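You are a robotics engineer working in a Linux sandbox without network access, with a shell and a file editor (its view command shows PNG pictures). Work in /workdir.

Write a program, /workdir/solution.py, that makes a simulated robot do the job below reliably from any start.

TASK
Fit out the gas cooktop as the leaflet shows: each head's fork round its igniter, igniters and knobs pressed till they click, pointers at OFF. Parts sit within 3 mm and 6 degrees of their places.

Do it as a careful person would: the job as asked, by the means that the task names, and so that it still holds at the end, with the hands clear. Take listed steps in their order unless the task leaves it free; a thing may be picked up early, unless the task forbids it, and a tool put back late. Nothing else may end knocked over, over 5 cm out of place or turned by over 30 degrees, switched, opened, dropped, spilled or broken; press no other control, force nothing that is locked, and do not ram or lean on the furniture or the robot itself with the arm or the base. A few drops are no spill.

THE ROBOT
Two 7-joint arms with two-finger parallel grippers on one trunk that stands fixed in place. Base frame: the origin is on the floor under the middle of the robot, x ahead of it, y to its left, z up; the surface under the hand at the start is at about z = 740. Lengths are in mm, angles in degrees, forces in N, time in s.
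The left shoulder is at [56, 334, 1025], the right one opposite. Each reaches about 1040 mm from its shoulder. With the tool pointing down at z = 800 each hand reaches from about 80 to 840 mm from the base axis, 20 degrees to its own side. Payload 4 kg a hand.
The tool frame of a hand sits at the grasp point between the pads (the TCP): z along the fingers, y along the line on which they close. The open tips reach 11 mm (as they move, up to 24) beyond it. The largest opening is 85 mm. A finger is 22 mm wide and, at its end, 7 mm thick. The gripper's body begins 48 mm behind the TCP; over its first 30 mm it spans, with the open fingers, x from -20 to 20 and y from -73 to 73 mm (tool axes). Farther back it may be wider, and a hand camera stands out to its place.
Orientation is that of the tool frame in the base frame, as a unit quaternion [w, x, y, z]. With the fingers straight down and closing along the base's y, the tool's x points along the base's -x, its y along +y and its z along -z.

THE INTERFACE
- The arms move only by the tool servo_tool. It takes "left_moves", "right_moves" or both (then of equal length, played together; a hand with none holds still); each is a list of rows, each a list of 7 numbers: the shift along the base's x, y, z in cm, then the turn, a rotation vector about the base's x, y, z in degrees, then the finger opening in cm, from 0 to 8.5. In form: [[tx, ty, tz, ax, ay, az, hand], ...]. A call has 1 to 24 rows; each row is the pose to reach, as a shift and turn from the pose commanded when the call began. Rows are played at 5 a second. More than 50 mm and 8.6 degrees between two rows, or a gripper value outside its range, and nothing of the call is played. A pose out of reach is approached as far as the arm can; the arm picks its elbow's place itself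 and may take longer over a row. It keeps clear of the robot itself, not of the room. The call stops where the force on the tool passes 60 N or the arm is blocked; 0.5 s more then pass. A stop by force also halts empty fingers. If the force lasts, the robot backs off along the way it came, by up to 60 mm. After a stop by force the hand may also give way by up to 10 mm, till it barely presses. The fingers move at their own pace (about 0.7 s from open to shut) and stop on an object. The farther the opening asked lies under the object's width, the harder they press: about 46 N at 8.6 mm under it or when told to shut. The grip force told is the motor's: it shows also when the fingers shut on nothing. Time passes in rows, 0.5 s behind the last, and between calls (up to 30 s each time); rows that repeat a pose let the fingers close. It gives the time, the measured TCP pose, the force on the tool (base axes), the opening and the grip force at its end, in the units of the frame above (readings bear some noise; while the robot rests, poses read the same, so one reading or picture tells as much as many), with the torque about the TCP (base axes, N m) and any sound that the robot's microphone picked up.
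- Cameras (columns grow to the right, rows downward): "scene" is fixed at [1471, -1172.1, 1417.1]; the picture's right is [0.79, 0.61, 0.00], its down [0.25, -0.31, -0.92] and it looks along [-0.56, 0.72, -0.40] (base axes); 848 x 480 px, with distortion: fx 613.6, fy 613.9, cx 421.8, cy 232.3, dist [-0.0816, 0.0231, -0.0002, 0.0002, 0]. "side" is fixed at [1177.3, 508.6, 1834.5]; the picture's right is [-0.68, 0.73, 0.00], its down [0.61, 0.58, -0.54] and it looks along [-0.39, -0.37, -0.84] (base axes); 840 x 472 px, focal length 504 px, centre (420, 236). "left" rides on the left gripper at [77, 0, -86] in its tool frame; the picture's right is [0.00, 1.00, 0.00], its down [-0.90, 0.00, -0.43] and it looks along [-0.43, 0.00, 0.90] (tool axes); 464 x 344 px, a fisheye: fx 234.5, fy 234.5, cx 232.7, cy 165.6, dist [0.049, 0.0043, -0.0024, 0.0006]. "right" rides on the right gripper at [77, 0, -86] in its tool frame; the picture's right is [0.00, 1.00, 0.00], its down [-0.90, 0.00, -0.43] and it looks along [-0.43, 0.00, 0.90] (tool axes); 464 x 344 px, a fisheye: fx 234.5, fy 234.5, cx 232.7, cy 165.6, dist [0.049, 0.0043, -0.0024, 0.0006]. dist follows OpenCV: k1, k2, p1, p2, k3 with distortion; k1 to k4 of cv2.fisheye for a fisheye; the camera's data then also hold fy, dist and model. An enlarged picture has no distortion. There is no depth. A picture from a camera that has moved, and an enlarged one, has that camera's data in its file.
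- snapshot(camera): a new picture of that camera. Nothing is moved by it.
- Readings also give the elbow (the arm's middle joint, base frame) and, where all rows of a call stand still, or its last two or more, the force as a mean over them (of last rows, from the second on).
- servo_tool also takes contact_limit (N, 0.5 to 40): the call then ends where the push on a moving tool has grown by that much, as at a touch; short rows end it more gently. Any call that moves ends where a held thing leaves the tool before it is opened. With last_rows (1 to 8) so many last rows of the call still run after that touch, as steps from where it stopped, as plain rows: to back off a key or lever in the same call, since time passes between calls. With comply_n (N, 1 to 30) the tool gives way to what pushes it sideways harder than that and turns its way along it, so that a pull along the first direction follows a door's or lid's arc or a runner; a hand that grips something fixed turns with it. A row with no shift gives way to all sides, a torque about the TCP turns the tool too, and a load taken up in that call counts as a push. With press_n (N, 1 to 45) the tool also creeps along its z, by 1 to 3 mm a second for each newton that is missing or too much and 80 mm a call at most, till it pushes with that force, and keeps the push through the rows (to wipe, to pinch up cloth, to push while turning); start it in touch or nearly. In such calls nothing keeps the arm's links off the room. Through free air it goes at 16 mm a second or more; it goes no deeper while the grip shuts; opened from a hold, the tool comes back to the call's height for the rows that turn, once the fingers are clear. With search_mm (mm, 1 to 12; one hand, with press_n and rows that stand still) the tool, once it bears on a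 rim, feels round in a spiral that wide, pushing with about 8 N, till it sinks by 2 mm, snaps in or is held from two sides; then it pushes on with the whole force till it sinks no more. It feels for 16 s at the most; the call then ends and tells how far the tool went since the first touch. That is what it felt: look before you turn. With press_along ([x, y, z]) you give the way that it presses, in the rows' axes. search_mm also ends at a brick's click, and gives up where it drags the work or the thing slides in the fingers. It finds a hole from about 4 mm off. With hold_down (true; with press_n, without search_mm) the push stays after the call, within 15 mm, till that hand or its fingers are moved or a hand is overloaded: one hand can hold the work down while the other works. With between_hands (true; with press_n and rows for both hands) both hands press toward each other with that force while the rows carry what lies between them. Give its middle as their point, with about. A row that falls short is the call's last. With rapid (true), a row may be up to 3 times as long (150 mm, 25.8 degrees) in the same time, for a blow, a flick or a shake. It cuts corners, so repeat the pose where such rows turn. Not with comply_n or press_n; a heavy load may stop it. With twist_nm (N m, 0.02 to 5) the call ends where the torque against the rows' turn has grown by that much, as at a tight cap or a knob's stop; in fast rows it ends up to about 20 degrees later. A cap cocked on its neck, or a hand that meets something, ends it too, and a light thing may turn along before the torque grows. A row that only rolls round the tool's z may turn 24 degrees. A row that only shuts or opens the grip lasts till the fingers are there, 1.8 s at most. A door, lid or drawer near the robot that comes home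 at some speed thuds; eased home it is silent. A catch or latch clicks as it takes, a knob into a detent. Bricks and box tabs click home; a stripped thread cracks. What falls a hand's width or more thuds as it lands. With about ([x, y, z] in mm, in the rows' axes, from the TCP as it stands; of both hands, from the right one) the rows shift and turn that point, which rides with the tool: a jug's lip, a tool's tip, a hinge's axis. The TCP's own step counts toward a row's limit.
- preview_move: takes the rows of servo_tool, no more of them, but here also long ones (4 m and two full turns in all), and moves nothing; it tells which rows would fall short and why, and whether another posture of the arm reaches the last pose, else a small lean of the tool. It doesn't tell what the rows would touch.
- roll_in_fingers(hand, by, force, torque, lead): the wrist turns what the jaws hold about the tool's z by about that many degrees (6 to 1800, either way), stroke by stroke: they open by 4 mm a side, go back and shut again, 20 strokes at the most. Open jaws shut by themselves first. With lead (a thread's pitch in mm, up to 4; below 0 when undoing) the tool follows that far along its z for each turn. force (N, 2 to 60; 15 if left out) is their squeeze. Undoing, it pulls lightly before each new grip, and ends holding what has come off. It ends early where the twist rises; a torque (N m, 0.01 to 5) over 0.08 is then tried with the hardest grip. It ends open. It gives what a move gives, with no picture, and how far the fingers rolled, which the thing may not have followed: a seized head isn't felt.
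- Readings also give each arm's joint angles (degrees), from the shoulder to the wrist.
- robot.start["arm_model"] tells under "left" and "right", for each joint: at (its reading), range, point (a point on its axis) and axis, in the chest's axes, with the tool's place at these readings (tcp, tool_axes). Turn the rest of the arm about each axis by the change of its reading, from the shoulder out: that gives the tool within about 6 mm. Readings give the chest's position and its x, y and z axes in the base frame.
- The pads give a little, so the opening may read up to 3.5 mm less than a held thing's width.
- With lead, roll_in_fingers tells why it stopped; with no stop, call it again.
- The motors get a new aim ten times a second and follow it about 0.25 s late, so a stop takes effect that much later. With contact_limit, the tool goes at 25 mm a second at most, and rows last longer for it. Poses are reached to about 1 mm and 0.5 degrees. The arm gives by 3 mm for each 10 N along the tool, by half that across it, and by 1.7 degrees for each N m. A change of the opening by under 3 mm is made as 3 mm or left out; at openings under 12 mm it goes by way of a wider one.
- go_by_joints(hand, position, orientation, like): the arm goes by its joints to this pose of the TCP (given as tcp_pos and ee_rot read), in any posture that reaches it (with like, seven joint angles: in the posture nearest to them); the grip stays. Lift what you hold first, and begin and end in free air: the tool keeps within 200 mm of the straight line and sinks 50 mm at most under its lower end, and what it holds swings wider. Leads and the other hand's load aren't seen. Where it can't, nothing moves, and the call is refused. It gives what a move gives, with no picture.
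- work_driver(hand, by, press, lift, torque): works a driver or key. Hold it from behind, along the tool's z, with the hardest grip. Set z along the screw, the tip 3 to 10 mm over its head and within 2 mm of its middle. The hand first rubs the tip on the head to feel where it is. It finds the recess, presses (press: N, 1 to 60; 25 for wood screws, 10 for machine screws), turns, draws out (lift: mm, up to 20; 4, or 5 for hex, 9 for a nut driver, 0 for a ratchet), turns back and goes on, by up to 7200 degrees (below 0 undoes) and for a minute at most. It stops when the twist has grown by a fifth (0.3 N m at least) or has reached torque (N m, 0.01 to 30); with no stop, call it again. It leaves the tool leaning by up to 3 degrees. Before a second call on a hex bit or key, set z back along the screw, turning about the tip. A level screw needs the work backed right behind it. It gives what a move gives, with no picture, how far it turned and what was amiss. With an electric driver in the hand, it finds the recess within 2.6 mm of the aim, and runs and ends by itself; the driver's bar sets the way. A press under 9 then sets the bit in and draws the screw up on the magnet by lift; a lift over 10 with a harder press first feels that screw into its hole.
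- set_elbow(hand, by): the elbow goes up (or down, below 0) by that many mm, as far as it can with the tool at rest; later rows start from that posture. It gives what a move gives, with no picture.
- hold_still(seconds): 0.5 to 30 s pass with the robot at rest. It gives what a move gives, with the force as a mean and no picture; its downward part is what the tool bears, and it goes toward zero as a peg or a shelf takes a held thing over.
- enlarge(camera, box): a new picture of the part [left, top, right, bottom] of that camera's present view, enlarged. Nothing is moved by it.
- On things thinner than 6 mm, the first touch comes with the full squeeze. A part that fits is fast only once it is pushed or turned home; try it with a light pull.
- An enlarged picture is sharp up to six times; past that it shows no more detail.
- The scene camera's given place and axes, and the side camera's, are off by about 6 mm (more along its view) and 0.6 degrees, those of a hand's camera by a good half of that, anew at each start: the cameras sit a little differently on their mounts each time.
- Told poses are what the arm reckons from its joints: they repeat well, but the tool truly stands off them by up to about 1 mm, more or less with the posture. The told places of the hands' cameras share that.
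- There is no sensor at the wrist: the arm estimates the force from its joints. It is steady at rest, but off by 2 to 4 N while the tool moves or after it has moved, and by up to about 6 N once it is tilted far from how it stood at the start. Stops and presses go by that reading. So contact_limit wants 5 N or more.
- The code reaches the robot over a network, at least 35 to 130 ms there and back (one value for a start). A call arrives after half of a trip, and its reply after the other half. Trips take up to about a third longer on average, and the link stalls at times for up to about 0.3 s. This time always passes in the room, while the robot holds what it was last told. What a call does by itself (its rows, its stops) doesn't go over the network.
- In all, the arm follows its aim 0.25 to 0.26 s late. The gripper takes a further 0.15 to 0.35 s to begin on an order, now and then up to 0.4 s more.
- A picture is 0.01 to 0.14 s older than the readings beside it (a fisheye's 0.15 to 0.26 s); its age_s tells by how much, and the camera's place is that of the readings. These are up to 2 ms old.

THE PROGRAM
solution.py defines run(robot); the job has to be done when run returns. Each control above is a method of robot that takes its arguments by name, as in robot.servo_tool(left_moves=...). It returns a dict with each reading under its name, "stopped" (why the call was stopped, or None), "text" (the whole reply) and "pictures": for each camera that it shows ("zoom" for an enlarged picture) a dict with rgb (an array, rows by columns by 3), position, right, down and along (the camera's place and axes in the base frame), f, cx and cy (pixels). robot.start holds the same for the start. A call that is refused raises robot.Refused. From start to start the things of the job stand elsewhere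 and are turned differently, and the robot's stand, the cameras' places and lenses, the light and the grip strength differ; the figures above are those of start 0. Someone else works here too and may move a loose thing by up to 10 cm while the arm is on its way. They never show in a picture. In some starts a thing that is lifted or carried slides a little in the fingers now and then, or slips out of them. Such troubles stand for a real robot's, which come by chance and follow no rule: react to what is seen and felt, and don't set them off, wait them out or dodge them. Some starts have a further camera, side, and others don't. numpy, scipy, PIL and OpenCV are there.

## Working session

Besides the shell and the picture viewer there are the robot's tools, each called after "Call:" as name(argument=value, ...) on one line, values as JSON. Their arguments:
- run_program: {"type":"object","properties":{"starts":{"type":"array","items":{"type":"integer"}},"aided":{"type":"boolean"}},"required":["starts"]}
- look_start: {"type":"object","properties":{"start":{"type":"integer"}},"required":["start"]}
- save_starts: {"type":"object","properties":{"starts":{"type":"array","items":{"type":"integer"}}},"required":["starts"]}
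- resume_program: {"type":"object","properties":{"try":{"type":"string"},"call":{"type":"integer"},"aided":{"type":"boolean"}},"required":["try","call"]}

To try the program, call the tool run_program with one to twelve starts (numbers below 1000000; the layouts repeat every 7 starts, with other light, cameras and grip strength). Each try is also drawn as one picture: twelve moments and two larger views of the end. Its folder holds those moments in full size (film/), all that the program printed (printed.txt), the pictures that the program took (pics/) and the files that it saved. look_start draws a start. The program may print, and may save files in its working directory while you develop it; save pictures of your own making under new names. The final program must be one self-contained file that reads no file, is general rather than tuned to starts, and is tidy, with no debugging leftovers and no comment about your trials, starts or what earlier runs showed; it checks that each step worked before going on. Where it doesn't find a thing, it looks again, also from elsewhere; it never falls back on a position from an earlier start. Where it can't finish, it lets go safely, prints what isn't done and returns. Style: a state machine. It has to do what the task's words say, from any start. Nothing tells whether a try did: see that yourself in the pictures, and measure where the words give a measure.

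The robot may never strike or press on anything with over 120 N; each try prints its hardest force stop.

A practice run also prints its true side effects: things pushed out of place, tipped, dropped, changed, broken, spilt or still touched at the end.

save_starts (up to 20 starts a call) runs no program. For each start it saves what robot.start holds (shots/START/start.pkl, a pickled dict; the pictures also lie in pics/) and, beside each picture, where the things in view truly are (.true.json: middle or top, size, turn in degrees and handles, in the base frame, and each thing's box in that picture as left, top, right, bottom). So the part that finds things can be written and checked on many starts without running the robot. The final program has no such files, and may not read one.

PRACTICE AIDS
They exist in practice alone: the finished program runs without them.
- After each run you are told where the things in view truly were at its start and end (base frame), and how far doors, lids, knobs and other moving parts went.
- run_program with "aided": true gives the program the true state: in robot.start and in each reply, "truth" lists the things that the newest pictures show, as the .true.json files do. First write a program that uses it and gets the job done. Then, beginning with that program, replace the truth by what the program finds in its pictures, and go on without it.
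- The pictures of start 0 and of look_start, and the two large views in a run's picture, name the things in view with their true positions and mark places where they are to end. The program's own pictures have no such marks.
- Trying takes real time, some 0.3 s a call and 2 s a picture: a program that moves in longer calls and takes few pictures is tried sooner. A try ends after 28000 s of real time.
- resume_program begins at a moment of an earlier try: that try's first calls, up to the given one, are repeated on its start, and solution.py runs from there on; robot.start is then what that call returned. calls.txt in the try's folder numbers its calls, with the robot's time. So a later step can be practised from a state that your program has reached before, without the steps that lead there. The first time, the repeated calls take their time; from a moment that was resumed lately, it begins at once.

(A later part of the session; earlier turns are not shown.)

```bash
cd /workdir && sed -n 520,1020p solution.py
```

```text
def sample(image, pixels):
    """Bilinear samples at an array of pixels with two leading axes."""
    pixels = np.asarray(pixels, np.float32)
    return cv2.remap(image, pixels[..., 0], pixels[..., 1], cv2.INTER_LINEAR, borderMode=cv2.BORDER_REPLICATE)


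def edge_field(lab, soft):
    """Edge directions as doubled angles, so that polarity is lost; strong edges all count alike."""
    dx = cv2.Sobel(lab, cv2.CV_32F, 1, 0, scale=1 / 8)
    dy = cv2.Sobel(lab, cv2.CV_32F, 0, 1, scale=1 / 8)
    xx, yy, xy = (dx * dx).sum(2), (dy * dy).sum(2), (dx * dy).sum(2)
    return np.dstack([xx - yy, 2 * xy]) / (xx + yy + soft ** 2)[..., None]


def doubled(normals):
    return np.stack([normals[..., 0] ** 2 - normals[..., 1] ** 2, 2 * normals[..., 0] * normals[..., 1]], -1)


class View:
    """An enlarged picture (a pinhole image), the camera's pose and the hand that stands in its way."""

    def __init__(self, picture, camera, hand):
        self.rgb = np.asarray(picture['rgb'], np.float32) / 255
        self.lab = cv2.GaussianBlur(cv2.cvtColor(self.rgb, cv2.COLOR_RGB2Lab), (0, 0), 1.0)
        self.focal, self.centre = picture['f'], np.array([picture['cx'], picture['cy']]) - 0.5
        self.camera, self.eye, self.hand = camera, camera[:3, 3], hand

    def project(self, points):
        local = (points - self.eye) @ self.camera[:3, :3]
        return local[..., :2] / np.maximum(local[..., 2:], 1e-3) * self.focal + self.centre

    def scale(self, points):
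        """Pixels per mm at these points."""
        return self.focal / np.maximum((points - self.eye) @ self.camera[:3, 2], 1)

    def normals(self, points, directions):
        along = unit(self.project(points + directions * 0.1) - self.project(points))
        return np.stack([-along[..., 1], along[..., 0]], -1)

    def shows(self, points, others=(), margin=1.0):
        pixels = self.project(points)
        seen = ((pixels > 3) & (pixels < np.array(self.rgb.shape[1::-1]) - 4)).all(1)
        for thing in (self.hand, *others):
            if thing is not None and thing.shape is not TABLE and seen.any():
                seen[seen] = ~thing.hides(points[seen], self.eye, margin)
        return seen

    def edges(self, thing, others=()):
        """The edge points of a thing that this view shows, in the thing's frame."""
        edges = thing.shape.seen_from(apply(inverse(thing.pose), self.eye))
        return edges[self.shows(apply(thing.pose, edges[:, :3]), others)]

    def unexplained(self, things):
        """A mask of the picture that is 0 on what these things account for, and 1 elsewhere."""
        mask = np.ones(self.rgb.shape[:2], np.float32)
        for thing in things:
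            edges = np.vstack([self.edges(thing), self.edges(Thing(thing.shape.marks, thing.pose))])
            if len(edges):
                ends = np.stack([apply(thing.pose, edges[:, :3] + edges[:, 3:6] * along) for along in (-2.2, 2.2)], 1)
                cv2.polylines(mask, np.int32(self.project(ends).round()), False, 0,
                              int(2 * np.median(self.scale(ends))) + 1)
                if isinstance(thing.shape, Part) and thing.shape.size < 50:
                    outline = cv2.convexHull(np.int32(self.project(apply(thing.pose, thing.shape.hull)).round()))
                    cv2.fillConvexPoly(mask, outline, 0)
        return mask

    @functools.lru_cache(8)
    def field(self, blur):
        return cv2.GaussianBlur(edge_field(self.lab, 1.5), (0, 0), blur)

    def find_edges(self, pixels, normals, window):
        """Offset along each normal to the likeliest edge within `window` pixels, and its strength."""
        reach = int(np.ceil(window.max() * 2)) + 2
        steps = np.arange(-reach, reach + 1) / 2
        line = pixels[:, None] + normals[:, None] * steps[:, None]
        along = normals[:, None, ::-1] * [1, -1]
        profile = sum(sample(self.lab, line + along * k) for k in (-1.5, 0, 1.5)) / 3
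        slope = np.linalg.norm(profile[:, 2:] - profile[:, :-2], axis=2)
        before, peak, after, steps = slope[:, :-2], slope[:, 1:-1], slope[:, 2:], steps[2:-2]
        score = peak / (peak + 2) * np.exp(-(steps / window[:, None]) ** 2)
        score[(peak < before) | (peak < after) | (np.abs(steps) > window[:, None])] = 0
        best = np.arange(len(pixels)), score.argmax(1)
        bend = np.minimum(before[best] - 2 * peak[best] + after[best], -1e-6)
        offset = steps[best[1]] + np.clip((before[best] - after[best]) / bend / 4, -0.25, 0.25)
        return offset, peak[best] * (score[best] > 0)

    def brightness(self, thing):
        """The median brightness of a part's top, from 0 to 1."""
        radius, z = thing.shape.top
        angles = np.radians(np.arange(0, 360, 90 if thing.shape is GRATE else 30))
        points = apply(thing.pose, np.c_[radius * np.cos(angles), radius * np.sin(angles), z + 0 * angles])
        points = points[self.shows(points)]
        return np.median(sample(self.rgb, self.project(points)[None])[0].max(1)) if len(points) else 1.0


def measure(thing, views, others, window):
    """For each edge point in view: where it is, how a shift moves it across the edge in the picture,
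    how far off the edge was found (mm), the edge's strength and the size of a pixel (mm)."""
    rows = [np.zeros((0, 9))]
    for view in views:
        edges = view.edges(thing, others)
        if len(edges):
            points = apply(thing.pose, edges[:, :3])
            normals = view.normals(points, edges[:, 3:6] @ thing.pose[:3, :3].T)
            pixels, scale = view.project(points), view.scale(points)
            offset, strength = view.find_edges(pixels, normals, np.maximum(window * scale, 2))
            moves = [((view.project(points + axis * 0.1) - pixels) * normals).sum(1) * 10 for axis in np.eye(3)]
            rows.append(np.c_[points, np.transpose(moves / scale), offset / scale, strength, 1 / scale])
    return np.vstack(rows)


def fit(thing, views, sigma, others=(), axes=None, windows=(1.6, 1.0, 0.6)):
    """Pull a thing's edges onto those in the pictures and return the share of them that match.

    sigma: how well its pose is known along and about `axes` (its own place with base axes by default)."""
    axes = frame(thing.pose[:3, 3]) if axes is None else axes
    start, change = inverse(axes) @ thing.pose, np.zeros(6)
    for window in windows:
        rows = measure(thing, views, others, window)
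        if len(rows) < 8:
            return 0.0
        moves, (offset, strength, pixel) = rows[:, 3:6] @ axes[:3, :3], rows[:, 6:].T
        slopes = np.c_[moves, np.radians(np.cross(apply(inverse(axes), rows[:, :3]), moves))]
        noise = np.hypot(0.08, 0.35 * pixel)
        trust = (strength / (strength + 1.5)) ** 2 * min(1, 25 / len(rows)) / noise ** 2
        prior, step = np.asarray(sigma, float) ** -2, np.zeros(6)
        for _ in range(5):
            weight = trust / (1 + ((offset - slopes @ step) / np.maximum(window / 3, noise)) ** 2)
            normal = slopes.T @ (slopes * weight[:, None]) + np.diag(prior)
            step = np.linalg.solve(normal, slopes.T @ (weight * offset) - prior * change)
        change = change + step
        thing.pose = axes @ frame(change[:3], change[3:]) @ start
    return np.mean((strength > 0.8) & (np.abs(offset - slopes @ step) < np.hypot(0.3, 0.8 * pixel)))


def fit_closely(part, views, sigma, others=(), axes=None):
    """Fit a part whose pose is known well; if it matches poorly, see whether it has shifted or tipped after all."""
    quality = fit(part, views, sigma, others, axes, (0.9, 0.6))
    if quality < 0.8:
        moved = Thing(part.shape, part.pose)
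        better = fit(moved, views, (2, 2, 3, 4, 4, 3), others, frame(part.shape.middle(part.pose)),
                     (3, 2, 1.4, 0.9, 0.6))
        if better > quality + 0.08:
            part.pose, quality = moved.pose, better
    return quality


def choose(thing, views, poses, blur, others=(), reluctance=0.0):
    """Put the thing at that one of the poses where its edges run best along those in the pictures.

    reluctance: the share by which a turned pose has to match better than the present one."""
    poses, score = np.array(poses), 0
    for view in views:
        edges = view.edges(thing, others)
        edges = edges[::1 + len(edges) // 250]
        if len(edges):
            points = apply(poses, edges[:, :3])
            normals = view.normals(points, edges[:, 3:6] @ np.swapaxes(poses[:, :3, :3], 1, 2))
            width = blur * np.median(view.scale(points[0]))
            field = view.field(round(max(width, 0.5), 1))
            score = score + (sample(field, view.project(points)) * doubled(normals)).sum((1, 2))
    if np.any(score):
        turned, _, _, moved = np.linalg.norm(poses - thing.pose, axis=1).T
        doubt = 0.1 * moved / max(moved.max(), 1) + reluctance * np.minimum(np.degrees(turned) / 2, 1)
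        thing.pose = poses[np.argmax(score * (1 - doubt))]


def choose_sheet(thing, views, poses, others):
    """Put a sheet at that one of the poses where its edges best part white paper from the brown table."""
    poses, edges, score = np.array(poses), thing.shape.edges, 0
    for view in views:
        brown = np.clip(4 - 5 * view.rgb.min(2) / np.maximum(view.rgb.max(2), 0.1), 0, 1)
        inside, outside = (apply(poses, edges[:, :3] + edges[:, 6:9] * out) for out in (-5, 5))
        seen = view.shows(outside.reshape(-1, 3), others, 4).reshape(len(poses), -1)
        score = score + (seen * (sample(brown, view.project(outside)) - sample(brown, view.project(inside)))).sum(1)
    thing.pose = poses[np.argmax(score)]


def spread(reach, step):
    return np.arange(-round(reach / step), round(reach / step) + 1) * step


def around(pose, reach, step, turn=0, turn_step=1):
    """Poses on a level grid about a pose."""
    turned = [pose @ level(0, 0, 0, yaw) for yaw in spread(turn, turn_step)]
    shifts = np.zeros((len(spread(reach, step)) ** 2, 1, 4, 4))
    shifts[:, 0, :2, 3] = list(itertools.product(spread(reach, step), repeat=2))
    return (np.array(turned) + shifts).reshape(-1, 4, 4)


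class Plan:
    """The edges that some views show of a level rectangle, looked at from straight above,
    less those of the known things."""

    def __init__(self, views, low, high, step, known=()):
        self.views, self.masks, self.step, self.layers = views, [view.unexplained(known) for view in views], step, {}
        self.grid = np.dstack(np.meshgrid(np.arange(low[0], high[0], step), np.arange(low[1], high[1], step)))

    def layer(self, z):
        if z not in self.layers:
            points = np.dstack([self.grid, np.full(self.grid.shape[:2], z)])
            field, total = 0, 1e-12
            for view, mask in zip(self.views, self.masks):
                coarse = points[::4, ::4]
                seen = view.shows(coarse.reshape(-1, 3)).reshape(coarse.shape[:2]).astype(np.float32)
                seen = cv2.resize(seen, points.shape[1::-1]) > 0.99
                weight = seen * unit(view.eye - points)[..., 2] ** 8
                shrink = self.step * np.median(view.scale(coarse))
                lab = cv2.GaussianBlur(view.lab, (0, 0), shrink / 2) if shrink > 2 else view.lab
                pixels = view.project(points)
                field = field + edge_field(sample(lab, pixels), 2.5) * (weight * sample(mask, pixels))[..., None]
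                total = total + weight
            self.layers[z] = (field / total[..., None]).astype(np.float32)
        return self.layers[z]

    def matches(self, shape, z, yaws, count):
        """The best `count` places for a shape that stands at height z, as (score, pose)."""
        edges = shape.edges[shape.edges[:, 9] > 0]
        half = int(np.hypot(*edges[:, :2].T).max() / self.step) + 2
        scores = []
        for yaw in yaws:
            turn, score = level(0, 0, 0, yaw), 0
            for height in np.unique(edges[:, 2]):
                rows = edges[edges[:, 2] == height]
                cells = np.round(apply(turn, rows[:, :3])[:, :2] / self.step).astype(int) + half
                kernel = np.zeros((2 * half + 1, 2 * half + 1, 2), np.float32)
                np.add.at(kernel, (cells[:, 1], cells[:, 0]), -doubled(apply(turn, rows[:, 3:6])))
                layer = self.layer(round(z + height))
                for k in range(2):
                    score = score + cv2.filter2D(layer[..., k], -1, kernel[..., k], borderType=cv2.BORDER_CONSTANT)
            scores.append(score / len(edges))
        best, which, found = np.max(scores, 0), np.argmax(scores, 0), []
        for _ in range(count):
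            row, column = np.unravel_index(best.argmax(), best.shape)
            found.append((best[row, column], level(*self.grid[row, column], z, yaws[which[row, column]])))
            cv2.circle(best, (int(column), int(row)), max(half // 2, 6), -1, -1)
        return found


def attitudes(shape):
    """The ways a part may lie, as poses with its middle at the origin."""
    step, most, spins = (7, 28, np.arange(0, 90, 3)) if shape is GRATE else (10, 180, [0])
    return [level(0, 0, 0, toward) @ frame(turn=(0, lean, 0)) @ level(0, 0, -shape.height / 2, spin - toward)
            for lean in np.arange(0, most + 1, step) for spin in spins
            for toward in np.linspace(0, 360, max(round(360 * np.sin(np.radians(lean)) / step), 1), endpoint=False)]


def likelihood(pose):
    """Parts seldom turn right over, and from below they look much like a part of their top."""
    return 1 - 0.2 * np.clip(lean_of(pose) / 45 - 2, 0, 1)


def find_anyhow(shape, views, centre, reach, heights, step, known):
    """Scores and poses, the best first, of a part in any attitude with its middle within `reach` of centre (x, y).

    The edges that it would show in each attitude are slid over plans of the views at each of the heights."""
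    count, spectra = fft.next_fast_len(int(2 * (reach + shape.size + 8) / step)), []
    for view in views:
        plan = Plan([view], centre - count * step / 2, centre + (count - 1) * step / 2, step, known)
        spectra.append(fft.fft2([cv2.GaussianBlur(plan.layer(z), (0, 0), 0.8) @ np.complex64([1, 1j])
                                 for z in heights]))
    inside, found = np.abs(plan.grid - centre).max(2) <= reach, []
    for attitude in attitudes(shape):
        total, length = 0, 0
        for view, spectrum in zip(views, spectra):
            eye = view.eye - [*centre, np.mean(heights)]
            edges = shape.seen_from(apply(inverse(attitude), eye))
            ends = [apply(attitude, edges[:, :3] + edges[:, 3:6] * along) for along in (0, 0.1)]
            points, ahead = [eye[:2] + (end - eye)[:, :2] * eye[2] / (eye[2] - end[:, 2:]) for end in ends]
            cells, kernel = np.round(points / step).astype(int), np.zeros((count, count), np.complex64)
            kernel[cells[:, 1], cells[:, 0]] = -doubled(unit(ahead - points)) @ [1, 1j]
            total, length = total + spectrum * fft.fft2(kernel).conj(), length + np.count_nonzero(kernel)
        for score, z in zip(fft.ifft2(total).real * inside / np.sqrt(length), heights):
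            cell = np.unravel_index(score.argmax(), score.shape)
            found.append((score[cell] * likelihood(attitude), shifted(attitude, (*plan.grid[cell], z))))
    return sorted(found, key=lambda item: -item[0])[:600]


def could_rest(thing, others, slack):
    """Whether a part is within `slack` of resting on the other things, and not inside them."""
    points = apply(thing.pose, thing.shape.hull)
    lifted = points + [0, 0, slack]
    return (not any(other.hides(lifted, lifted + 0.01, -slack / 2).any() for other in others)
            and any(other.hides(points, points - [0, 0, slack], 2).any() for other in others))


def best_few(shape, found, others, count, distance, angle):
    """The first of the scored poses in which a part could rest, and that differ by some distance or angle."""
    few = []
    for score, pose in found:
        if len(few) < count and all(
                np.linalg.norm((shape.middle(pose) - shape.middle(other)) * [1, 1, 0.4]) > distance
                or pose[:3, 2] @ other[:3, 2] < np.cos(np.radians(angle)) for _, other in few):
            few += [(score, pose)] if could_rest(Thing(shape, pose), others, 8) else []
    return few


def matching(thing, views, others):
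    """For each edge point in view, whether the pictures have an edge there, and the level direction across it."""
    rows = measure(thing, views, others, 0.8)
    offset, strength, pixel = rows[:, 6:].T
    return (strength > 0.8) & (np.abs(offset) < np.hypot(0.3, 0.8 * pixel)), unit(rows[:, 3:5])


def agreement(thing, views, others):
    """How well and how plentifully the pictures bear out a thing's edges."""
    matches, _ = matching(thing, views, others)
    return matches.sum() ** 4 / max(len(matches), 1) ** 3 * likelihood(thing.pose)


def convincing(thing, views, others):
    """Whether enough of a thing's edges show, in every direction and not just along some straight line."""
    matches, across = matching(thing, views, others)
    weights = (across @ np.transpose([level(0, 0, 0, yaw)[:2, 0] for yaw in range(0, 180, 15)])) ** 4
    return matches.sum() > 90 and matches.mean() > 0.6 and (matches @ weights > 0.4 * weights.sum(0)).all()


def settle(thing, views, others):
    """Fit a part in all six ways from a rough pose with any spin."""
    def refit(*windows):
        fit(thing, views, (3, 3, 5, 7, 7, 7), others, frame(thing.shape.middle(thing.pose)), windows)

    refit(2.5, 1.6, 1.0)
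    if thing.shape.symmetry > 5 and thing.shape is not GRATE:
        spun = [Thing(thing.shape, thing.pose @ level(0, 0, 0, spin)) for spin in range(0, thing.shape.symmetry, 30)]
        for trial in spun:
            choose(trial, views, around(trial.pose, 0, 1, 16, 2), 0.5, others)
        thing.pose = max(spun, key=lambda trial: (could_rest(trial, others, 4), agreement(trial, views, others))).pose
    refit(1.4, 0.9, 0.6)
    return thing


# ---------------------------------------------------------------- arms

MOUNT = frame((77, 0, -85.5), (0, -25.5, 0)) @ level(0, 0, 0, 90)     # about where the camera sits on the tool
UPPER_ARM, FOREARM, WRIST = 421.0, 314.5, 309.5
LINK = 60.0         # the radius kept clear round the upper arm and the forearm
READY_JOINTS = [-3, 18, 15, 83, -8, 70, 18]     # at the home pose, with the elbow a little inboard
ROWS_PER_CALL = 24
DOWN = [0, 0, -1]


def leg(start, end, step):
    """Rows from one pose to another that begin and end gently, `step` mm apart at the most."""
    length = max(np.linalg.norm(end[:3, 3] - start[:3, 3]) / step, np.linalg.norm(turn_between(start, end)) / 5)
    count = max(int(np.ceil(1.5 * length)), 1)
    return [blend(start, end, part * part * (3 - 2 * part)) for part in np.arange(1, count + 1) / count]


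class Arm:
    """One arm with its gripper and its camera."""

    def __init__(self, robot, name, obstacles):
        self.robot, self.name, self.side, self.obstacles = robot, name, 1 if name == 'left' else -1, obstacles
        self.chest, self.lens = frame(robot.start['chest position']), robot.start['pictures'][name]
        self.model = {key: np.array(value) for key, value in robot.start['arm_model'][name].items()}
        self.shoulder = apply(self.chest, (58, self.side * 335, 0))
        self.opening, self.clicked, self.snags = 85.0, False, []
        self.read(robot.start)
        self.first_pose = self.pose
        self.mount = self.told_mount = shifted(MOUNT, apply(inverse(self.pose), self.lens['position']) - MOUNT[:3, 3])

    def read(self, reply):
        w, x, y, z = reply[self.name + '_ee_rot']
        self.pose = frame(reply[self.name + '_tcp_pos'], Rotation.from_quat([x, y, z, w]).as_rotvec(degrees=True))
        self.joints = np.array(reply[self.name + '_joint angles'])
        self.width = reply[self.name + '_gripper_width']
        self.squeeze = reply[self.name + '_grip_force']
        self.stopped = reply.get('stopped')
        self.clicked |= any(sound in str(reply.get('heard')) for sound in ('snap', 'click'))

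    def room(self, elbows, wrists):
        """How far the links keep clear of the obstacles, for stacks of elbow and wrist positions."""
        shares = np.linspace(0.2, 1, 5)[:, None, None]
        points = np.vstack([self.shoulder + (elbows - self.shoulder) * shares, elbows + (wrists - elbows) * shares])
        gaps = [thing.shape.gap(apply(inverse(thing.pose), points.reshape(-1, 3) - [0, 0, LINK]))
                for thing in self.obstacles if thing.pose is not None]
        return np.reshape(gaps, (-1, len(elbows))).min(0) - LINK

    def strain(self, poses):
        """How awkward each of a stack of tool poses is; infinite where the arm should not go.

        Poses like one at which something went wrong (a snag) count as more awkward."""
        line, heading = poses[:, :3, 3] - WRIST * poses[:, :3, 2] - self.shoulder, heading_of(poses)
        reach, along = np.linalg.norm(line, axis=1), unit(line)
        inward, swivel = unit(np.cross([0, 0, -self.side], along)), np.radians(8 + 0.18 * self.side * heading)[:, None]
        lift = np.cos(swivel) * np.cross(inward, along) * self.side + np.sin(swivel) * inward
        ahead = (UPPER_ARM ** 2 - FOREARM ** 2 + reach ** 2) / (2 * reach)
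        elbow = along * ahead[:, None] + lift * np.sqrt(np.maximum(UPPER_ARM ** 2 - ahead ** 2, 0))[:, None]
        bend = np.degrees(np.arccos(np.clip((unit(line - elbow) * poses[:, :3, 2]).sum(1), -1, 1)))
        twist = np.abs(wrap(heading - np.degrees(np.arctan2(line[:, 1], line[:, 0]))))
        room = self.room(self.shoulder + elbow, self.shoulder + line)
        excess = [(reach - 680) / 30, (reach - 710) / 5, (32 - bend) / 12, (17 - bend) / 6, twist / 70,
                  (twist - 110) / 15, (30 - room) / 15, (-self.side * poses[:, 1, 3] - 130) / 40]
        cost = (np.maximum(excess, 0) ** 2).sum(0)
        for snag in self.snags:
            parallel = (poses[:, :3, :3] * snag[:3, :3]).sum((1, 2)) > 2.9
            cost += 5 * parallel * (np.linalg.norm(poses[:, :2, 3] - snag[:2, 3], axis=1) < 30)
        return np.where((reach < 725) & (reach > 300) & (bend < 112) & (twist < 158) & (room > 0), cost, np.inf)

    def chain(self, joints):
        """At some joint angles: the tool's pose, a point on each joint's axis, and these axes."""
        pose, points, axes = self.chest, [], []
        for point, axis, turn in zip(self.model['point'], self.model['axis'], joints - self.model['at']):
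            points, axes = points + [apply(pose, point)], axes + [pose[:3, :3] @ axis]
            pose = pose @ frame(point, axis * turn) @ frame(-point)
        return pose @ inverse(self.chest) @ self.first_pose, np.array(points), np.array(axes)

    def can_follow(self, poses):
        """Rehearse a way, turning the joints as little as possible like the robot does.

        True if they stay within their ranges and the links keep clear, or no less so than now."""
        rows = [row for a, b in zip([self.pose, *poses], poses) for row in leg(a, b, 45)]
        joints, links = [self.joints], []
        for row in rows + rows[-1:] * 3:
            tool, points, axes = self.chain(joints[-1])
            slopes = np.c_[np.cross(axes, tool[:3, 3] - points) / 1000, axes]
            miss = np.r_[(row - tool)[:3, 3] / 1000, np.radians(turn_between(tool, row))]
            turn = slopes @ np.linalg.solve(slopes.T @ slopes + 1e-4 * np.eye(6), miss)
            joints, links = joints + [joints[-1] + np.degrees(turn)], links + [points[[3, 5]]]
        room, (low, high) = self.room(*np.swapaxes(links, 0, 1)), self.model['range'].T
        return (alike(tool, rows[-1], 5, 3) and room.min() > min(room[0] - 3, 0)
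                and (np.min(joints, 0) > low - 3).all() and (np.max(joints, 0) < high + 3).all())

    def servo(self, poses, **options):
        """Play poses as rows; False if the robot stopped on the way."""
        origin = self.pose
        for first in range(0, len(poses), ROWS_PER_CALL):
            batch = poses[first:first + ROWS_PER_CALL]
            rows = [np.r_[(pose - origin)[:3, 3] / 10, turn_between(origin, pose), self.opening / 10].tolist()
                    for pose in batch]
            self.read(self.robot.servo_tool(**{self.name + '_moves': rows}, **options))
            if self.stopped:
                return False
            origin = batch[-1]
        return True

    def follow(self, poses, step=45.0):
        """Straight legs through the poses, then a short rest; True if the hand arrived."""
        rows, last = [], self.pose
        for pose in poses:
            more = leg(last, pose, step)
            if rows and len(rows) + len(more) + 3 > ROWS_PER_CALL:
                if not self.servo(rows):
                    return False
                rows = []
            rows, last = rows + more, pose
        return self.servo(rows + [last] * 3) and alike(self.pose, last, 6, 4)

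    def lower(self, pose, heights):
        """Come down over a pose in steps, each of which takes out the error of the one before."""
        return all(self.follow([raised(pose, height)], 25) for height in heights)

    def feel(self, pose, step, limit=8):
        """Go slowly to a pose, or as far as a touch; True if it got there."""
        count = int(np.ceil(np.linalg.norm((pose - self.pose)[:3, 3]) / step))
        rows = [blend(self.pose, pose, part) for part in np.arange(1, count + 1) / count]
        return self.servo(rows + [pose], contact_limit=limit)

    def grip(self, opening):
        self.opening = min(opening, 85.0)
        self.servo([self.pose])

    def press(self, force):
        """Push straight down, giving way to the sides, and ease off again."""
        self.servo([self.pose] * 8, press_n=force, press_along=DOWN, comply_n=2)
        self.ease_off()

    def probe(self):
        """Feel round for the way in, from a rim."""
        self.servo([self.pose] * 3, press_n=10, press_along=DOWN, search_mm=4)
        self.ease_off()

    def ease_off(self):
        if not self.stopped:
            self.servo([self.pose] * 5, press_n=3, press_along=DOWN, comply_n=2)

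    def stroke(self, shift):
        """Draw the finger tips sideways over what they touch, pressing on it lightly."""
        self.servo(leg(self.pose, shifted(self.pose, shift), 4) + [shifted(self.pose, shift)] * 3,
                   press_n=6, press_along=DOWN)

    def unfold(self, pose):
        """Go by the joints into the working posture, with the camera in front; True if that was reached.

        The upper arm is stood upright first, so that the elbow does not swing out to the side."""
        self.follow([raised(self.pose, max(pose[2, 3] + 20 - self.pose[2, 3], 0))])
        erect, turned = tool_pose(self.shoulder + [FOREARM, 0, UPPER_ARM - WRIST], 0, 0), float(self.joints[0])
        for goal, joints in ((erect, [turned, 0, turned, 90, 0, 90, 0]), (pose, READY_JOINTS)):
            x, y, z, w = Rotation.from_matrix(goal[:3, :3]).as_quat().tolist()
            self.read(self.robot.go_by_joints(hand=self.name, position=goal[:3, 3].tolist(),
                                              orientation=[w, x, y, z], like=joints))
            if self.stopped:
                return False
        self.read(self.robot.hold_still(seconds=0.5))
        return alike(self.pose, pose, 6, 4)

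    def picture(self, box):
        picture = self.robot.enlarge(camera=self.name, box=[int(edge) for edge in box])['pictures']['zoom']
        axes = np.transpose([picture['right'], picture['down'], picture['along']])
```

```bash
cd /workdir && sed -n 1020,1480p solution.py
```

```text
        axes = np.transpose([picture['right'], picture['down'], picture['along']])
        told = frame(picture['position'], Rotation.from_matrix(axes).as_rotvec(degrees=True))
        self.pose = told @ inverse(self.told_mount)
        return View(picture, self.pose @ self.mount, Thing(hand_shape(self.width), self.pose))

    def look(self, centre, radius):
        """A list with an enlarged picture of a ball in space; empty if its middle is out of view."""
        local = apply(inverse(self.pose @ self.mount), centre)
        angle, focal = np.arccos(unit(local)[2]), self.lens['f']
        pixel = [self.lens['cx'], self.lens['cy']] + unit(local[:2]) * focal * angle * (1 + 0.05 * angle ** 2)
        half = max(1.1 * focal * np.arcsin(min(radius / np.linalg.norm(local), 0.55)), 36)
        size = self.lens['rgb'].shape[1::-1]
        if (pixel < 0).any() or (pixel > size).any():
            return []
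        return [self.picture([*np.maximum(pixel - half, 0), *np.minimum(pixel + half, size)])]

    def calibrate(self):
        """Find where the camera really sits from the open pads in its picture."""
        self.mount = self.told_mount
        views = [self.picture(box) for box in ([90, 180, 210, 300], [255, 180, 375, 300])]
        pads = views[0].hand
        for view in views:
            view.hand = None
        choose(pads, views, [pads.pose @ frame(d) for d in itertools.product(spread(12, 2), repeat=3)], 1.2)
        fit(pads, views, (4, 4, 4, 0.01, 0.01, 0.01), axes=pads.pose, windows=(2, 1.2))
        quality = fit(pads, views, (4, 4, 4, 0.35, 0.35, 0.35), axes=pads.pose, windows=(0.8, 0.5))
        self.mount = inverse(pads.pose) @ views[0].camera
        return quality > 0.7


# ---------------------------------------------------------------- planning

TILTS = np.arange(0, 36, 5)
LOOK = 70.0         # how far over a part the hand looks at it
TIPS = 5.0          # the opening at which the two finger tips are used as one


def tool_costs(arms, tools, cloud, things):
    """What it costs each arm to come straight down to each of a stack of tool poses: [arm, pose]."""
    slope, tilt = np.degrees(np.arcsin(np.abs(tools[:, 2, 1]).clip(0, 1))), tilt_of(tools)
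    costs = np.full((len(arms), len(tools)), np.inf)
    sound = (slope < 26) & (tilt > -37) & (tilt < 83)
    if sound.any():
        tools, high = tools[sound], raised(tools[sound], LOOK)
        tilting = [eased(high, part) for part in np.linspace(0, 1, 6)]
        strains = np.array([(arm.strain(tools) + np.max([arm.strain(p) for p in tilting], 0)) / 2 for arm in arms])
        for batch in np.array_split(np.flatnonzero(np.isfinite(strains).any(0)), 1 + len(tools) // 500):
            clouds = apply(tools[batch], cloud)
            over = clouds[..., 2] - clouds[..., 2].min(1, keepdims=True)
            clouds[..., 2] -= np.minimum(0.3 * over, 8) + 0.5
            gap = clearance(clouds, things)
            strains[:, batch] += np.where(gap > 1, np.maximum(10 - gap, 0) ** 2 / 16, np.inf)
        costs[:, sound] = strains + (slope[sound] / 8) ** 2 + ((tilt[sound] - tilt_of(tilting[-1])) / 25) ** 2
    return costs


class Grasps:
    """The ways to take a standing part, or an overturned one, as tool poses in its frame:
    [turn about its axis, grip and tilt]."""

    def __init__(self, shape, overturned=False):
        self.cloud = hand_cloud(shape.width)
        corner = frame((11, 0, -tip_reach(shape.width)))
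        depth = frame((0, 0, shape.height - 1), (180, 0, 0)) if overturned else level(0, 0, shape.low)
        ways = [depth @ level(x, 0, 0, heading)
                @ tool_pose((min(tilt * (0.5 if overturned else 0.18), 8) - 11, 0, 0), 0, tilt) @ corner
                for x, heading in shape.grips for tilt in TILTS]
        self.poses = np.array([[level(0, 0, 0, turn * 360 / shape.turns) @ way for way in ways]
                               for turn in range(shape.turns)])
        upward = inverse(depth) @ self.poses.reshape(-1, 4, 4)
        own = clearance(apply(upward, self.cloud) - [0, 0, 4], [Thing(shape, inverse(depth))])
        tilts = np.tile(((TILTS - (0 if overturned else 12)) / 16) ** 2, len(shape.grips))
        self.own = np.where(own.reshape(shape.turns, -1) > 1.2, tilts, np.inf)

    def costs(self, arms, pose, things):
        """The cost of each grasp of the part at this pose among these things: [arm, turn, way]."""
        costs = tool_costs(arms, (pose @ self.poses).reshape(-1, 4, 4), self.cloud, things)
        return costs.reshape(len(arms), *self.own.shape) + self.own / 2


def pairings(pick, place):
    """The best grasp for both ends of a move, for each turn of the part at its end: costs and indices."""
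    total = np.array([pick + np.roll(place, -turn, axis=1) for turn in range(pick.shape[1])])
    total = total.reshape(len(total), -1)
    return total.min(1), np.transpose(np.unravel_index(total.argmin(1), pick.shape))


def turning(arm, start, end):
    """Two ways for the hand from one pose to another, tilted as usual on the way and never turning round the back:
    the direct one, and one that keeps farther from the robot."""
    ends = np.array([start, end])
    first, last = [[] if alike(pose, eased(pose), 1, 5) else [eased(pose)] for pose in ends]
    bearings = np.degrees(np.arctan2(*(ends[:, :3, 3] - arm.shoulder).T[1::-1]))
    headings = bearings + wrap(heading_of(ends) - bearings)
    middle = tool_pose(ends[:, :3, 3].mean(0), headings.mean(), tilt_of(eased(ends)).mean())
    direct = [middle] if np.ptp(headings) > 150 else []
    return [[start, *first, *by, *last, end] for by in (direct, [shifted(middle, (80, 0, 0))])]


def can_visit(arm, *tools):
    """Whether an arm can come down to these tool poses, one after another."""
    way = [arm.pose]
    for tool in tools:
        way += [*turning(arm, way[-1], raised(tool, LOOK))[0], tool, raised(tool, LOOK)]
    return arm.can_follow(way)


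class Holds:
    """The ways to take a part that lies anyhow: tool poses in its frame, each with some spins about its axis."""

    def __init__(self, part, arms, things):
        self.part, self.arms, self.things, self.cloud = part, arms, things, hand_cloud(part.shape.width)
        self.lean = lean_of(part.pose)
        slope = part.pose[2 if 3 < self.lean < 170 else 1]
        self.downhill = np.degrees(np.arctan2(-slope[1], -slope[0]))
        self.poses = np.array([level(0, 0, z, self.downhill + turn) @ tool_pose((0, 0, 0), 0, tilt)
                               @ frame((across, 0, depth - tip_reach(part.shape.width)))
                               for turn in (0, 180) for z in part.shape.bands for tilt in range(-180, 180, 10)
                               for across, depth in ((0, 8), (0, 4), (-7, 3.5), (7, 3.5))])
        self.spins = [level(0, 0, 0, spin) for spin in (spread(24, 8) if 25 < self.lean < 155 else range(0, 360, 20))]

    def sound(self, pose, wanted, spin):
        """Those of the wanted holds in which the hand is tilted within bounds and clear of the part."""
        tools = pose @ spin @ self.poses
        sound = wanted & (np.abs(tilt_of(tools) - 23) < 60)
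        sound[sound] = clearance(apply(tools[sound], self.cloud), [Thing(self.part.shape, pose)]) > 1.2
        return sound

    def costs(self, poses, wanted=True, spin=np.eye(4)):
        """[pose, arm, hold] for poses of the part that differ only in their place and their turn about the vertical."""
        sound = self.sound(poses[0], wanted, spin)
        costs = np.full((len(poses), len(self.arms), len(self.poses)), np.inf)
        for row, pose in zip(costs, poses):
            row[:, sound] = tool_costs(self.arms, pose @ spin @ self.poses[sound], self.cloud, self.things)
        return costs

    def as_it_lies(self):
        return np.vstack([spin @ self.poses[self.sound(self.part.pose, True, spin)] for spin in self.spins])


def plan_righting(holds, spots):
    """How to stand a fallen part up on one of the spots, or else lay it so that this can be done next.

    Returns the cost, the arm, the grasp and the pose in which the part is let go; None if there is no way."""
    part, arms, grasps, shape = holds.part, holds.arms, holds.poses, holds.part.shape

    def lowest(pose):
        return apply(pose, shape.hull)[:, 2].min()

    def set_down(lean):
        attitude = frame(turn=(0, lean, 0)) @ level(0, 0, 0, -holds.downhill)
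        depth = max(lowest(attitude @ level(0, 0, 0, spin)) for spin in (0, 180))
        attitude = shifted(attitude, -np.r_[shape.middle(attitude)[:2], depth])
        return [spot @ level(0, 0, 0, yaw) @ attitude for spot in spots for yaw in range(0, 360, 30)]

    def standing(wanted):
        return np.vstack([holds.costs(set_down(lean), wanted) + lean / 12 for lean in leans])

    def first_possible(total, ends):
        """The cheapest choice that stands a rehearsal."""
        while np.isfinite(total.min()):
            end, arm, grasp = np.unravel_index(total.argmin(), total.shape)
            spin = holds.spins[picks[:, arm, grasp].argmin()]
            pose = ends[end] @ inverse(spin)
            pose = raised(pose, max(spots[end // 12 % len(spots)][2, 3] - lowest(pose), 0))
            tools = part.pose @ spin @ grasps[grasp], pose @ spin @ grasps[grasp]
            if can_visit(arms[arm], *tools):
                return total.min(), arms[arm], spin @ grasps[grasp], pose
            parallel = (grasps[:, :3, :3] * grasps[grasp, :3, :3]).sum((1, 2)) > 2.99
            total[end if can_visit(arms[arm], tools[0]) else slice(None), arm, parallel] = np.inf

    leans = shape.leans if holds.lean > 25 else [0]
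    picks = np.vstack([holds.costs([part.pose], spin=spin) for spin in holds.spins])
    pick = picks.min(0)
    ends = [pose for lean in leans for pose in set_down(lean)]
    plan = first_possible(pick + standing(np.isfinite(pick).any(0)), ends)
    if plan or shape.flat or holds.lean < 25 or not np.isfinite(pick.min()):
        return plan
    ends = set_down(90)
    lying = holds.costs(ends)
    onward = (lying + standing(np.isfinite(lying).any((0, 1))).min(0)).min((1, 2))
    onward[[apart(end, part.pose) < 30 and end[:3, 2] @ part.pose[:3, 2] > 0.9 for end in ends]] = np.inf
    return first_possible(pick + lying + onward[:, None, None], ends)


def ways_out(part, grasps, arms, things):
    """The first legs of ways along which a part could slide to where it can be taken, the nearest first."""
    hull, middle = apply(part.pose, part.shape.hull) + [0, 0, 3], part.shape.middle(part.pose)
    tools, cloud = part.pose @ grasps[::1 + len(grasps) // 250], hand_cloud(part.shape.width)
    cooktop = next(thing for thing in things if thing.shape is COOKTOP)
    below = hull[:, 2].max() < cooktop.pose[2, 3]
    cells = np.array([*itertools.product(spread(176, 4), spread(176, 4), [0])])
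    if not below:
        cells = cells[np.abs(apply(inverse(cooktop.pose), middle + cells)).max(1) < 205]
    for thing in things:
        wall, points = [Thing(BODY, thing.pose) if thing is cooktop and below else thing], hull[::1 + len(hull) // 100]
        cells = cells[clearance(points + cells[:, None], wall) >= min(clearance(points[None], wall)[0], 0) - 3]
    free, queue = set(map(tuple, cells)), [(0, [(0, 0, 0)])]
    while queue:
        length, way = heapq.heappop(queue)
        end = np.array(way[-1])
        if (length > 8 and not (end % 12).any() and clearance(hull[None] + end, [cooktop])[0] > (1 if below else -4)
                and tool_costs(arms, shifted(tools, end), cloud, things).min() < 14):
            yield from (np.array(way[:count][-1]) for count in (13, 7, 4))
        for step in itertools.product((-4, 0, 4), (-4, 0, 4), [0]):
            if tuple(end + step) in free:
                free.remove(tuple(end + step))
                heapq.heappush(queue, (length + np.linalg.norm(step), way + [tuple(end + step)]))


def stroke_for(part, shift):
    """How the finger tips must go to shift a part: an igniter on its side rolls, half as far as they go."""
    if part.shape is not IGNITER or lean_of(part.pose) < 45:
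        return shift * 1.2
    across = unit(np.cross(part.pose[:3, 2], DOWN))
    shift = shift * min(1.2, 12 / max(abs(shift @ across), 1))
    return shift + across * (shift @ across)


def plan_drag(part, grasps, arms, things):
    """How to draw a part toward room for one of its grasps: the cost, the arm, its pose and its stroke, or None."""
    hull, middle = apply(part.pose, part.shape.hull), part.shape.middle(part.pose)
    tops = hull[hull[:, 2] > hull[:, 2].max() - 2.5]
    tops = tops[::1 + len(tops) // 12]
    tops = np.vstack([tops + 3 * unit((middle - tops) * [1, 1, 0]), [*middle[:2], hull[:, 2].max()]])
    ways, cloud = [(0, -8), (0, 0), (0, 8), (15, 10), (30, 10)], hand_cloud(TIPS - PLAY)
    tools = np.array([tool_pose(top, heading, tilt) @ frame((across, 0, -tip_reach(TIPS)))
                      for top in tops for heading in range(-105, 106, 15) for tilt, across in ways])
    at_start = tool_costs(arms, tools, cloud, things) + tilt_of(tools) / 5
    for shift in itertools.islice(ways_out(part, grasps, arms, things), 45 if np.isfinite(at_start.min()) else 0):
        stroke = stroke_for(part, shift)
        costs = at_start + tool_costs(arms, shifted(tools, stroke), cloud, things)
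        for arm, tool in zip(*np.unravel_index(np.argsort(costs, None)[:5], costs.shape)):
            if np.isfinite(costs[arm, tool]) and can_visit(arms[arm], tools[tool]):
                return costs[arm, tool], arms[arm], tools[tool], stroke


def plan_views(spot, distance, count, arms, things):
    """An arm, and tool poses from which its camera sees a spot from different sides, with little in the way."""
    ring = spot + np.array([level(0, 0, 0, yaw)[:3, 0] * distance / 12 for yaw in range(0, 360, 45)])
    aims = [MOUNT @ frame(turn=(up, 0, 0)) @ frame(turn=(0, aside, 0)) @ frame((0, 0, distance * farther))
            for up, farther in ((10, 1), (22, 1), (22, 1.4)) for aside in (-18, 0, 18)]
    tools = np.array([tool_pose(spot, heading, tilt) @ frame(-aim[:3, 3])
                      for heading in range(-75, 76, 25) for tilt in (0, 12, 24, 35, 48) for aim in aims])
    eyes = (tools @ MOUNT)[:, :3, 3]
    hidden = np.array([np.any([thing.hides(ring, eye, 0) for thing in things], 0).mean() for eye in eyes])
    sides, far = unit(eyes - spot), np.linalg.norm(eyes - spot, axis=1) / distance - 1
    costs = tool_costs(arms, raised(tools, -15), hand_cloud(85 - PLAY), things)
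    plans = []
    for arm, cost in zip(arms, costs + 12 * hidden + 4 * (1 - sides[:, 2]) + 10 * far):
        total, poses = 0, []
        for _ in range(count):
            total, best = total + min(cost.min(), 99), cost.argmin()
            poses += [tools[best]] if np.isfinite(cost[best]) else []
            cost = cost + np.interp(np.linalg.norm(sides - sides[best], axis=1), (0.1, 0.11, 0.38), (np.inf, 40, 0))
        plans.append((total, arm, poses))
    return min(plans, key=lambda plan: plan[0])[1:]


def route(arm, end, cloud, things):
    """The lowest way for an arm to a tool pose that keeps the cloud clear: up, across and down; None if none."""
    def clear(a, b):
        count = 2 + int(max(np.linalg.norm((b - a)[:3, 3]) / 10, np.linalg.norm(turn_between(a, b)) / 4))
        poses = np.array([blend(a, b, part) for part in np.linspace(0, 1, count)])
        return clearance(apply(poses, cloud) - [0, 0, 14], things).min() > 10

    def at(pose, height):
        return raised(pose, max(height - pose[2, 3], 0))

    lowest = min(arm.pose[2, 3], end[2, 3])
    for height, turns in itertools.product(lowest + np.arange(0, 345, 15), turning(arm, arm.pose, end)):
        corners = [at(corner, height) for corner in turns]
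        if all(clear(a, b) for a, b in zip(corners, corners[1:])):
            stops = [arm.pose, *corners, end]
            way = [b for a, b in zip(stops, stops[1:]) if not np.allclose(a, b)] or [end]
            if arm.can_follow(way):
                return way


# ---------------------------------------------------------------- the job

WIDE = [92, 0, 372, 280]
RELAY_SPOTS = [(-55, -62, 0), (-120, -70, 0), (20, -130, 0), (150, 10, 0), (-180, -70, 0),     # in the cooktop's frame
               *itertools.product((-550, -440, -330, 330, 440, 550), (-120, -40, 60, 160), [-PLATE])]
SEARCH_SPOTS = np.array([*itertools.product((510.0, 690, 870, 330), range(-540, 541, 180))])
MEETINGS = [(600, 0, 300), (660, -60, 300), (720, -60, 330)]     # ahead, toward the giver and over the table
OVER_FORK = 4.0     # how much higher than usual a head is held where its fork is under a finger
MOST_TRIES = 12
MOST_REFUSALS = 10


class Seat:
    """Where a part belongs, in the cooktop's frame.

    entry: how far over that pose the part begins to engage; under: the seat of the part that carries it."""

    def __init__(self, name, shape, pose, entry, under=None, clicks=False):
        self.name, self.shape, self.pose, self.entry, self.under = name, shape, pose, entry, under
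        self.clicks, self.part = clicks, None


def leaflet_steps():
    """The seats, step by step as the leaflet orders them."""
    igniters, heads, caps, knobs, grates = {}, {}, {}, {}, {}
    for (size, (x, y, r)), spindle in zip(BURNERS.items(), SPINDLES):
        igniters[size] = Seat(size + ' igniter', IGNITER, level(x, y + r + 12, 1.5), 8, clicks=True)
        heads[size] = Seat(size + ' head', HEADS[size], level(x, y, 8), 27)
        caps[size] = Seat(size + ' cap', CAPS[size], level(x, y, 15), 5, heads[size])
        knobs[size] = Seat(size + ' knob', KNOB, level(*spindle, 5.5), 13, clicks=True)
        grates[size] = Seat(size + ' grate', GRATE, level(x, y, 0), 5)
    x, y, _ = BURNERS['large']
    flame_ring = Seat('flame ring', FLAME_RING, level(x, y, 14.3), 5, heads['large'])
    caps['large'] = Seat('large cap', CAPS['large'], level(x, y, 23.2), 5, flame_ring)
    wok_ring = Seat('wok ring', WOK_RING, level(x, y, 45.7), 6.3, grates['large'])
    return [list(step) for step in (igniters.values(), heads.values(), [flame_ring], caps.values(),
                                    knobs.values(), grates.values(), [wok_ring])]


class Move:
    """One part's way into a seat: by which arm and grasp, and turned by how much from the seat's pose.

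    Two kinds have no seat: with a stroke, the finger tips only draw the part aside; with a meeting, the part
    is brought to that pose, where the onward move of the other hand begins."""

    def __init__(self, cost, part, seat, arm, grasp, turn=0, stroke=None, meeting=None, onward=None):
        self.cost, self.part, self.seat, self.arm, self.grasp, self.turn = cost, part, seat, arm, grasp, turn
        self.stroke, self.meeting, self.onward = stroke, meeting, onward
        self.origin, self.held, self.pushes = part.pose, inverse(grasp), [25, 35, 45]


class Job:
    """The state machine: each state is a method that returns the next one."""

    def __init__(self, robot):
        self.cooktop, self.leaflet, self.rack = Thing(COOKTOP, None), Thing(LEAFLET, None), Thing(RACK, None)
        self.arms = [Arm(robot, name, [Thing(POSTS, frame()), self.leaflet]) for name in ('left', 'right')]
        self.robot, self.steps = robot, leaflet_steps()
        self.seats = [seat for step in self.steps for seat in step]
        self.parts = [Thing(seat.shape, None) for seat in self.seats]
        self.tries = {part: 0 for part in self.parts}
        self.grasps = {shape: Grasps(shape) for shape in {seat.shape for seat in self.seats}}
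        self.table, self.move = Thing(TABLE, level(0, 0, 740)), None
        self.unsearched = {part: list(SEARCH_SPOTS) for part in self.parts}

    def run(self):
        state, refusals = self.set_up, 0
        while state:
            try:
                state = state()
            except self.robot.Refused as refusal:
                refusals += 1
                if state == self.finish or refusals > MOST_REFUSALS:
                    print('The robot refused to go on:', refusal)
                    state = self.report
                elif self.move and self.holding():
                    state = self.put_back
                else:
                    state = self.hunt if self.leaflet.pose is not None else self.finish

    # ------------------------------------------------------------ what is known

    def things(self, without=None):
        everything = [self.table, self.cooktop, self.leaflet, self.rack, *self.parts]
        return [thing for thing in everything if thing.pose is not None and thing is not without]

    def near(self, thing, reach=200):
        return [other for other in self.things(thing)
                if other.shape in (TABLE, COOKTOP, LEAFLET) or apart(other.pose, thing.pose) < reach]

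    def over_table(self, height):
        return self.table.pose[2, 3] + height

    def ground(self, point):
        """The point on the plate or on the table that is under another."""
        inside = np.abs(apply(inverse(self.cooktop.pose), (*point[:2], 0))[:2]).max() < 200
        return np.r_[point[:2], self.over_table(PLATE * inside)]

    def rested(self, part):
        """A part as the planning takes it: not sunk into the plate or the table by an error of sight."""
        lowest = apply(part.pose, part.shape.hull)[:, 2].min()
        surface = self.over_table(PLATE * (lowest > self.over_table(PLATE - 5)))
        return Thing(part.shape, raised(part.pose, max(surface - lowest, 0)))

    def forget(self, part):
        """Give up a part's place; it is to be searched for from there outward."""
        last = part.shape.middle(part.pose)[:2]
        spots = sorted(SEARCH_SPOTS, key=lambda spot: np.linalg.norm(spot - last))
        part.pose, self.unsearched[part] = None, [last, *spots]

    def seated(self):
        return [seat.part for seat in self.seats if seat.part]

    def loose(self):
        return [part for part in self.parts if part not in self.seated()]

    def at_hand(self):
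        return [part for part in self.loose() if part.pose is not None and self.tries[part] < MOST_TRIES]

    def place(self, seat, turn=0):
        origin = frame(seat.pose[:3, 3])
        return upright(self.cooktop.pose @ origin) @ inverse(origin) @ seat.pose @ level(0, 0, 0, turn)

    def goal(self):
        """The tool pose that puts the held part into its seat, leaning toward the middle of what carries it."""
        move = self.move
        place = self.place(move.seat, move.turn)
        if move.seat.under:
            place[:2, 3] += 0.65 * (move.seat.under.part.pose - place)[:2, 3]
        return place @ inverse(move.held)

    # ------------------------------------------------------------ moving

    def home(self, arm):
        return tool_pose((540, arm.side * 430, self.over_table(320)), 0, 10)

    def park(self, arm):
        """Send an arm home, and restore its posture if that has drifted."""
        if not self.go(arm, self.home(arm)) or np.abs(arm.joints - READY_JOINTS).max() > 15:
            arm.unfold(self.home(arm))

    def travel(self, arm, pose, load=None):
        """Take the hand to a pose over everything in the way, once the other hand has made room."""
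        other = self.arms[arm is self.arms[0]]
        if other.pose[1, 3] * other.side < 400 or other.pose[2, 3] < self.over_table(280):
            self.park(other)
        return self.go(arm, pose, load)

    def go(self, arm, pose, load=None):
        cloud = hand_cloud(max(arm.width, arm.opening) - PLAY)
        if load:
            cloud = np.vstack([cloud, apply(self.move.held, load.shape.cloud(8))])
        for _ in range(2):
            way = route(arm, pose, cloud, self.things(load))
            if way and arm.follow(way, 35 if load else 48):
                return True
            if load and not self.holding():
                return False
            if not way:
                break
        arm.snags.append(pose)
        return False

    def set_down(self, pose, slack):
        """Lower the held part till it touches, and help it in if that is more than `slack` too high."""
        arm = self.move.arm
        arm.feel(raised(pose, -1.5), 2.5)
        for remedy in (lambda: arm.press(8), arm.probe):
            if self.holding() and arm.pose[2, 3] - pose[2, 3] > slack:
                remedy()

    def holding(self, move=None):
        move = move or self.move
        return move.arm.opening == 0 and abs(move.arm.width - move.part.shape.width) < 4

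    # ------------------------------------------------------------ seeing

    def close_up(self, arm, thing):
        return arm.look(thing.shape.middle(thing.pose), max(thing.shape.size + 10, 22))

    def look_round(self, spots, radius, distance, count):
        """The arm that looked, and for each of the spots its pictures of a ball there, from several sides."""
```

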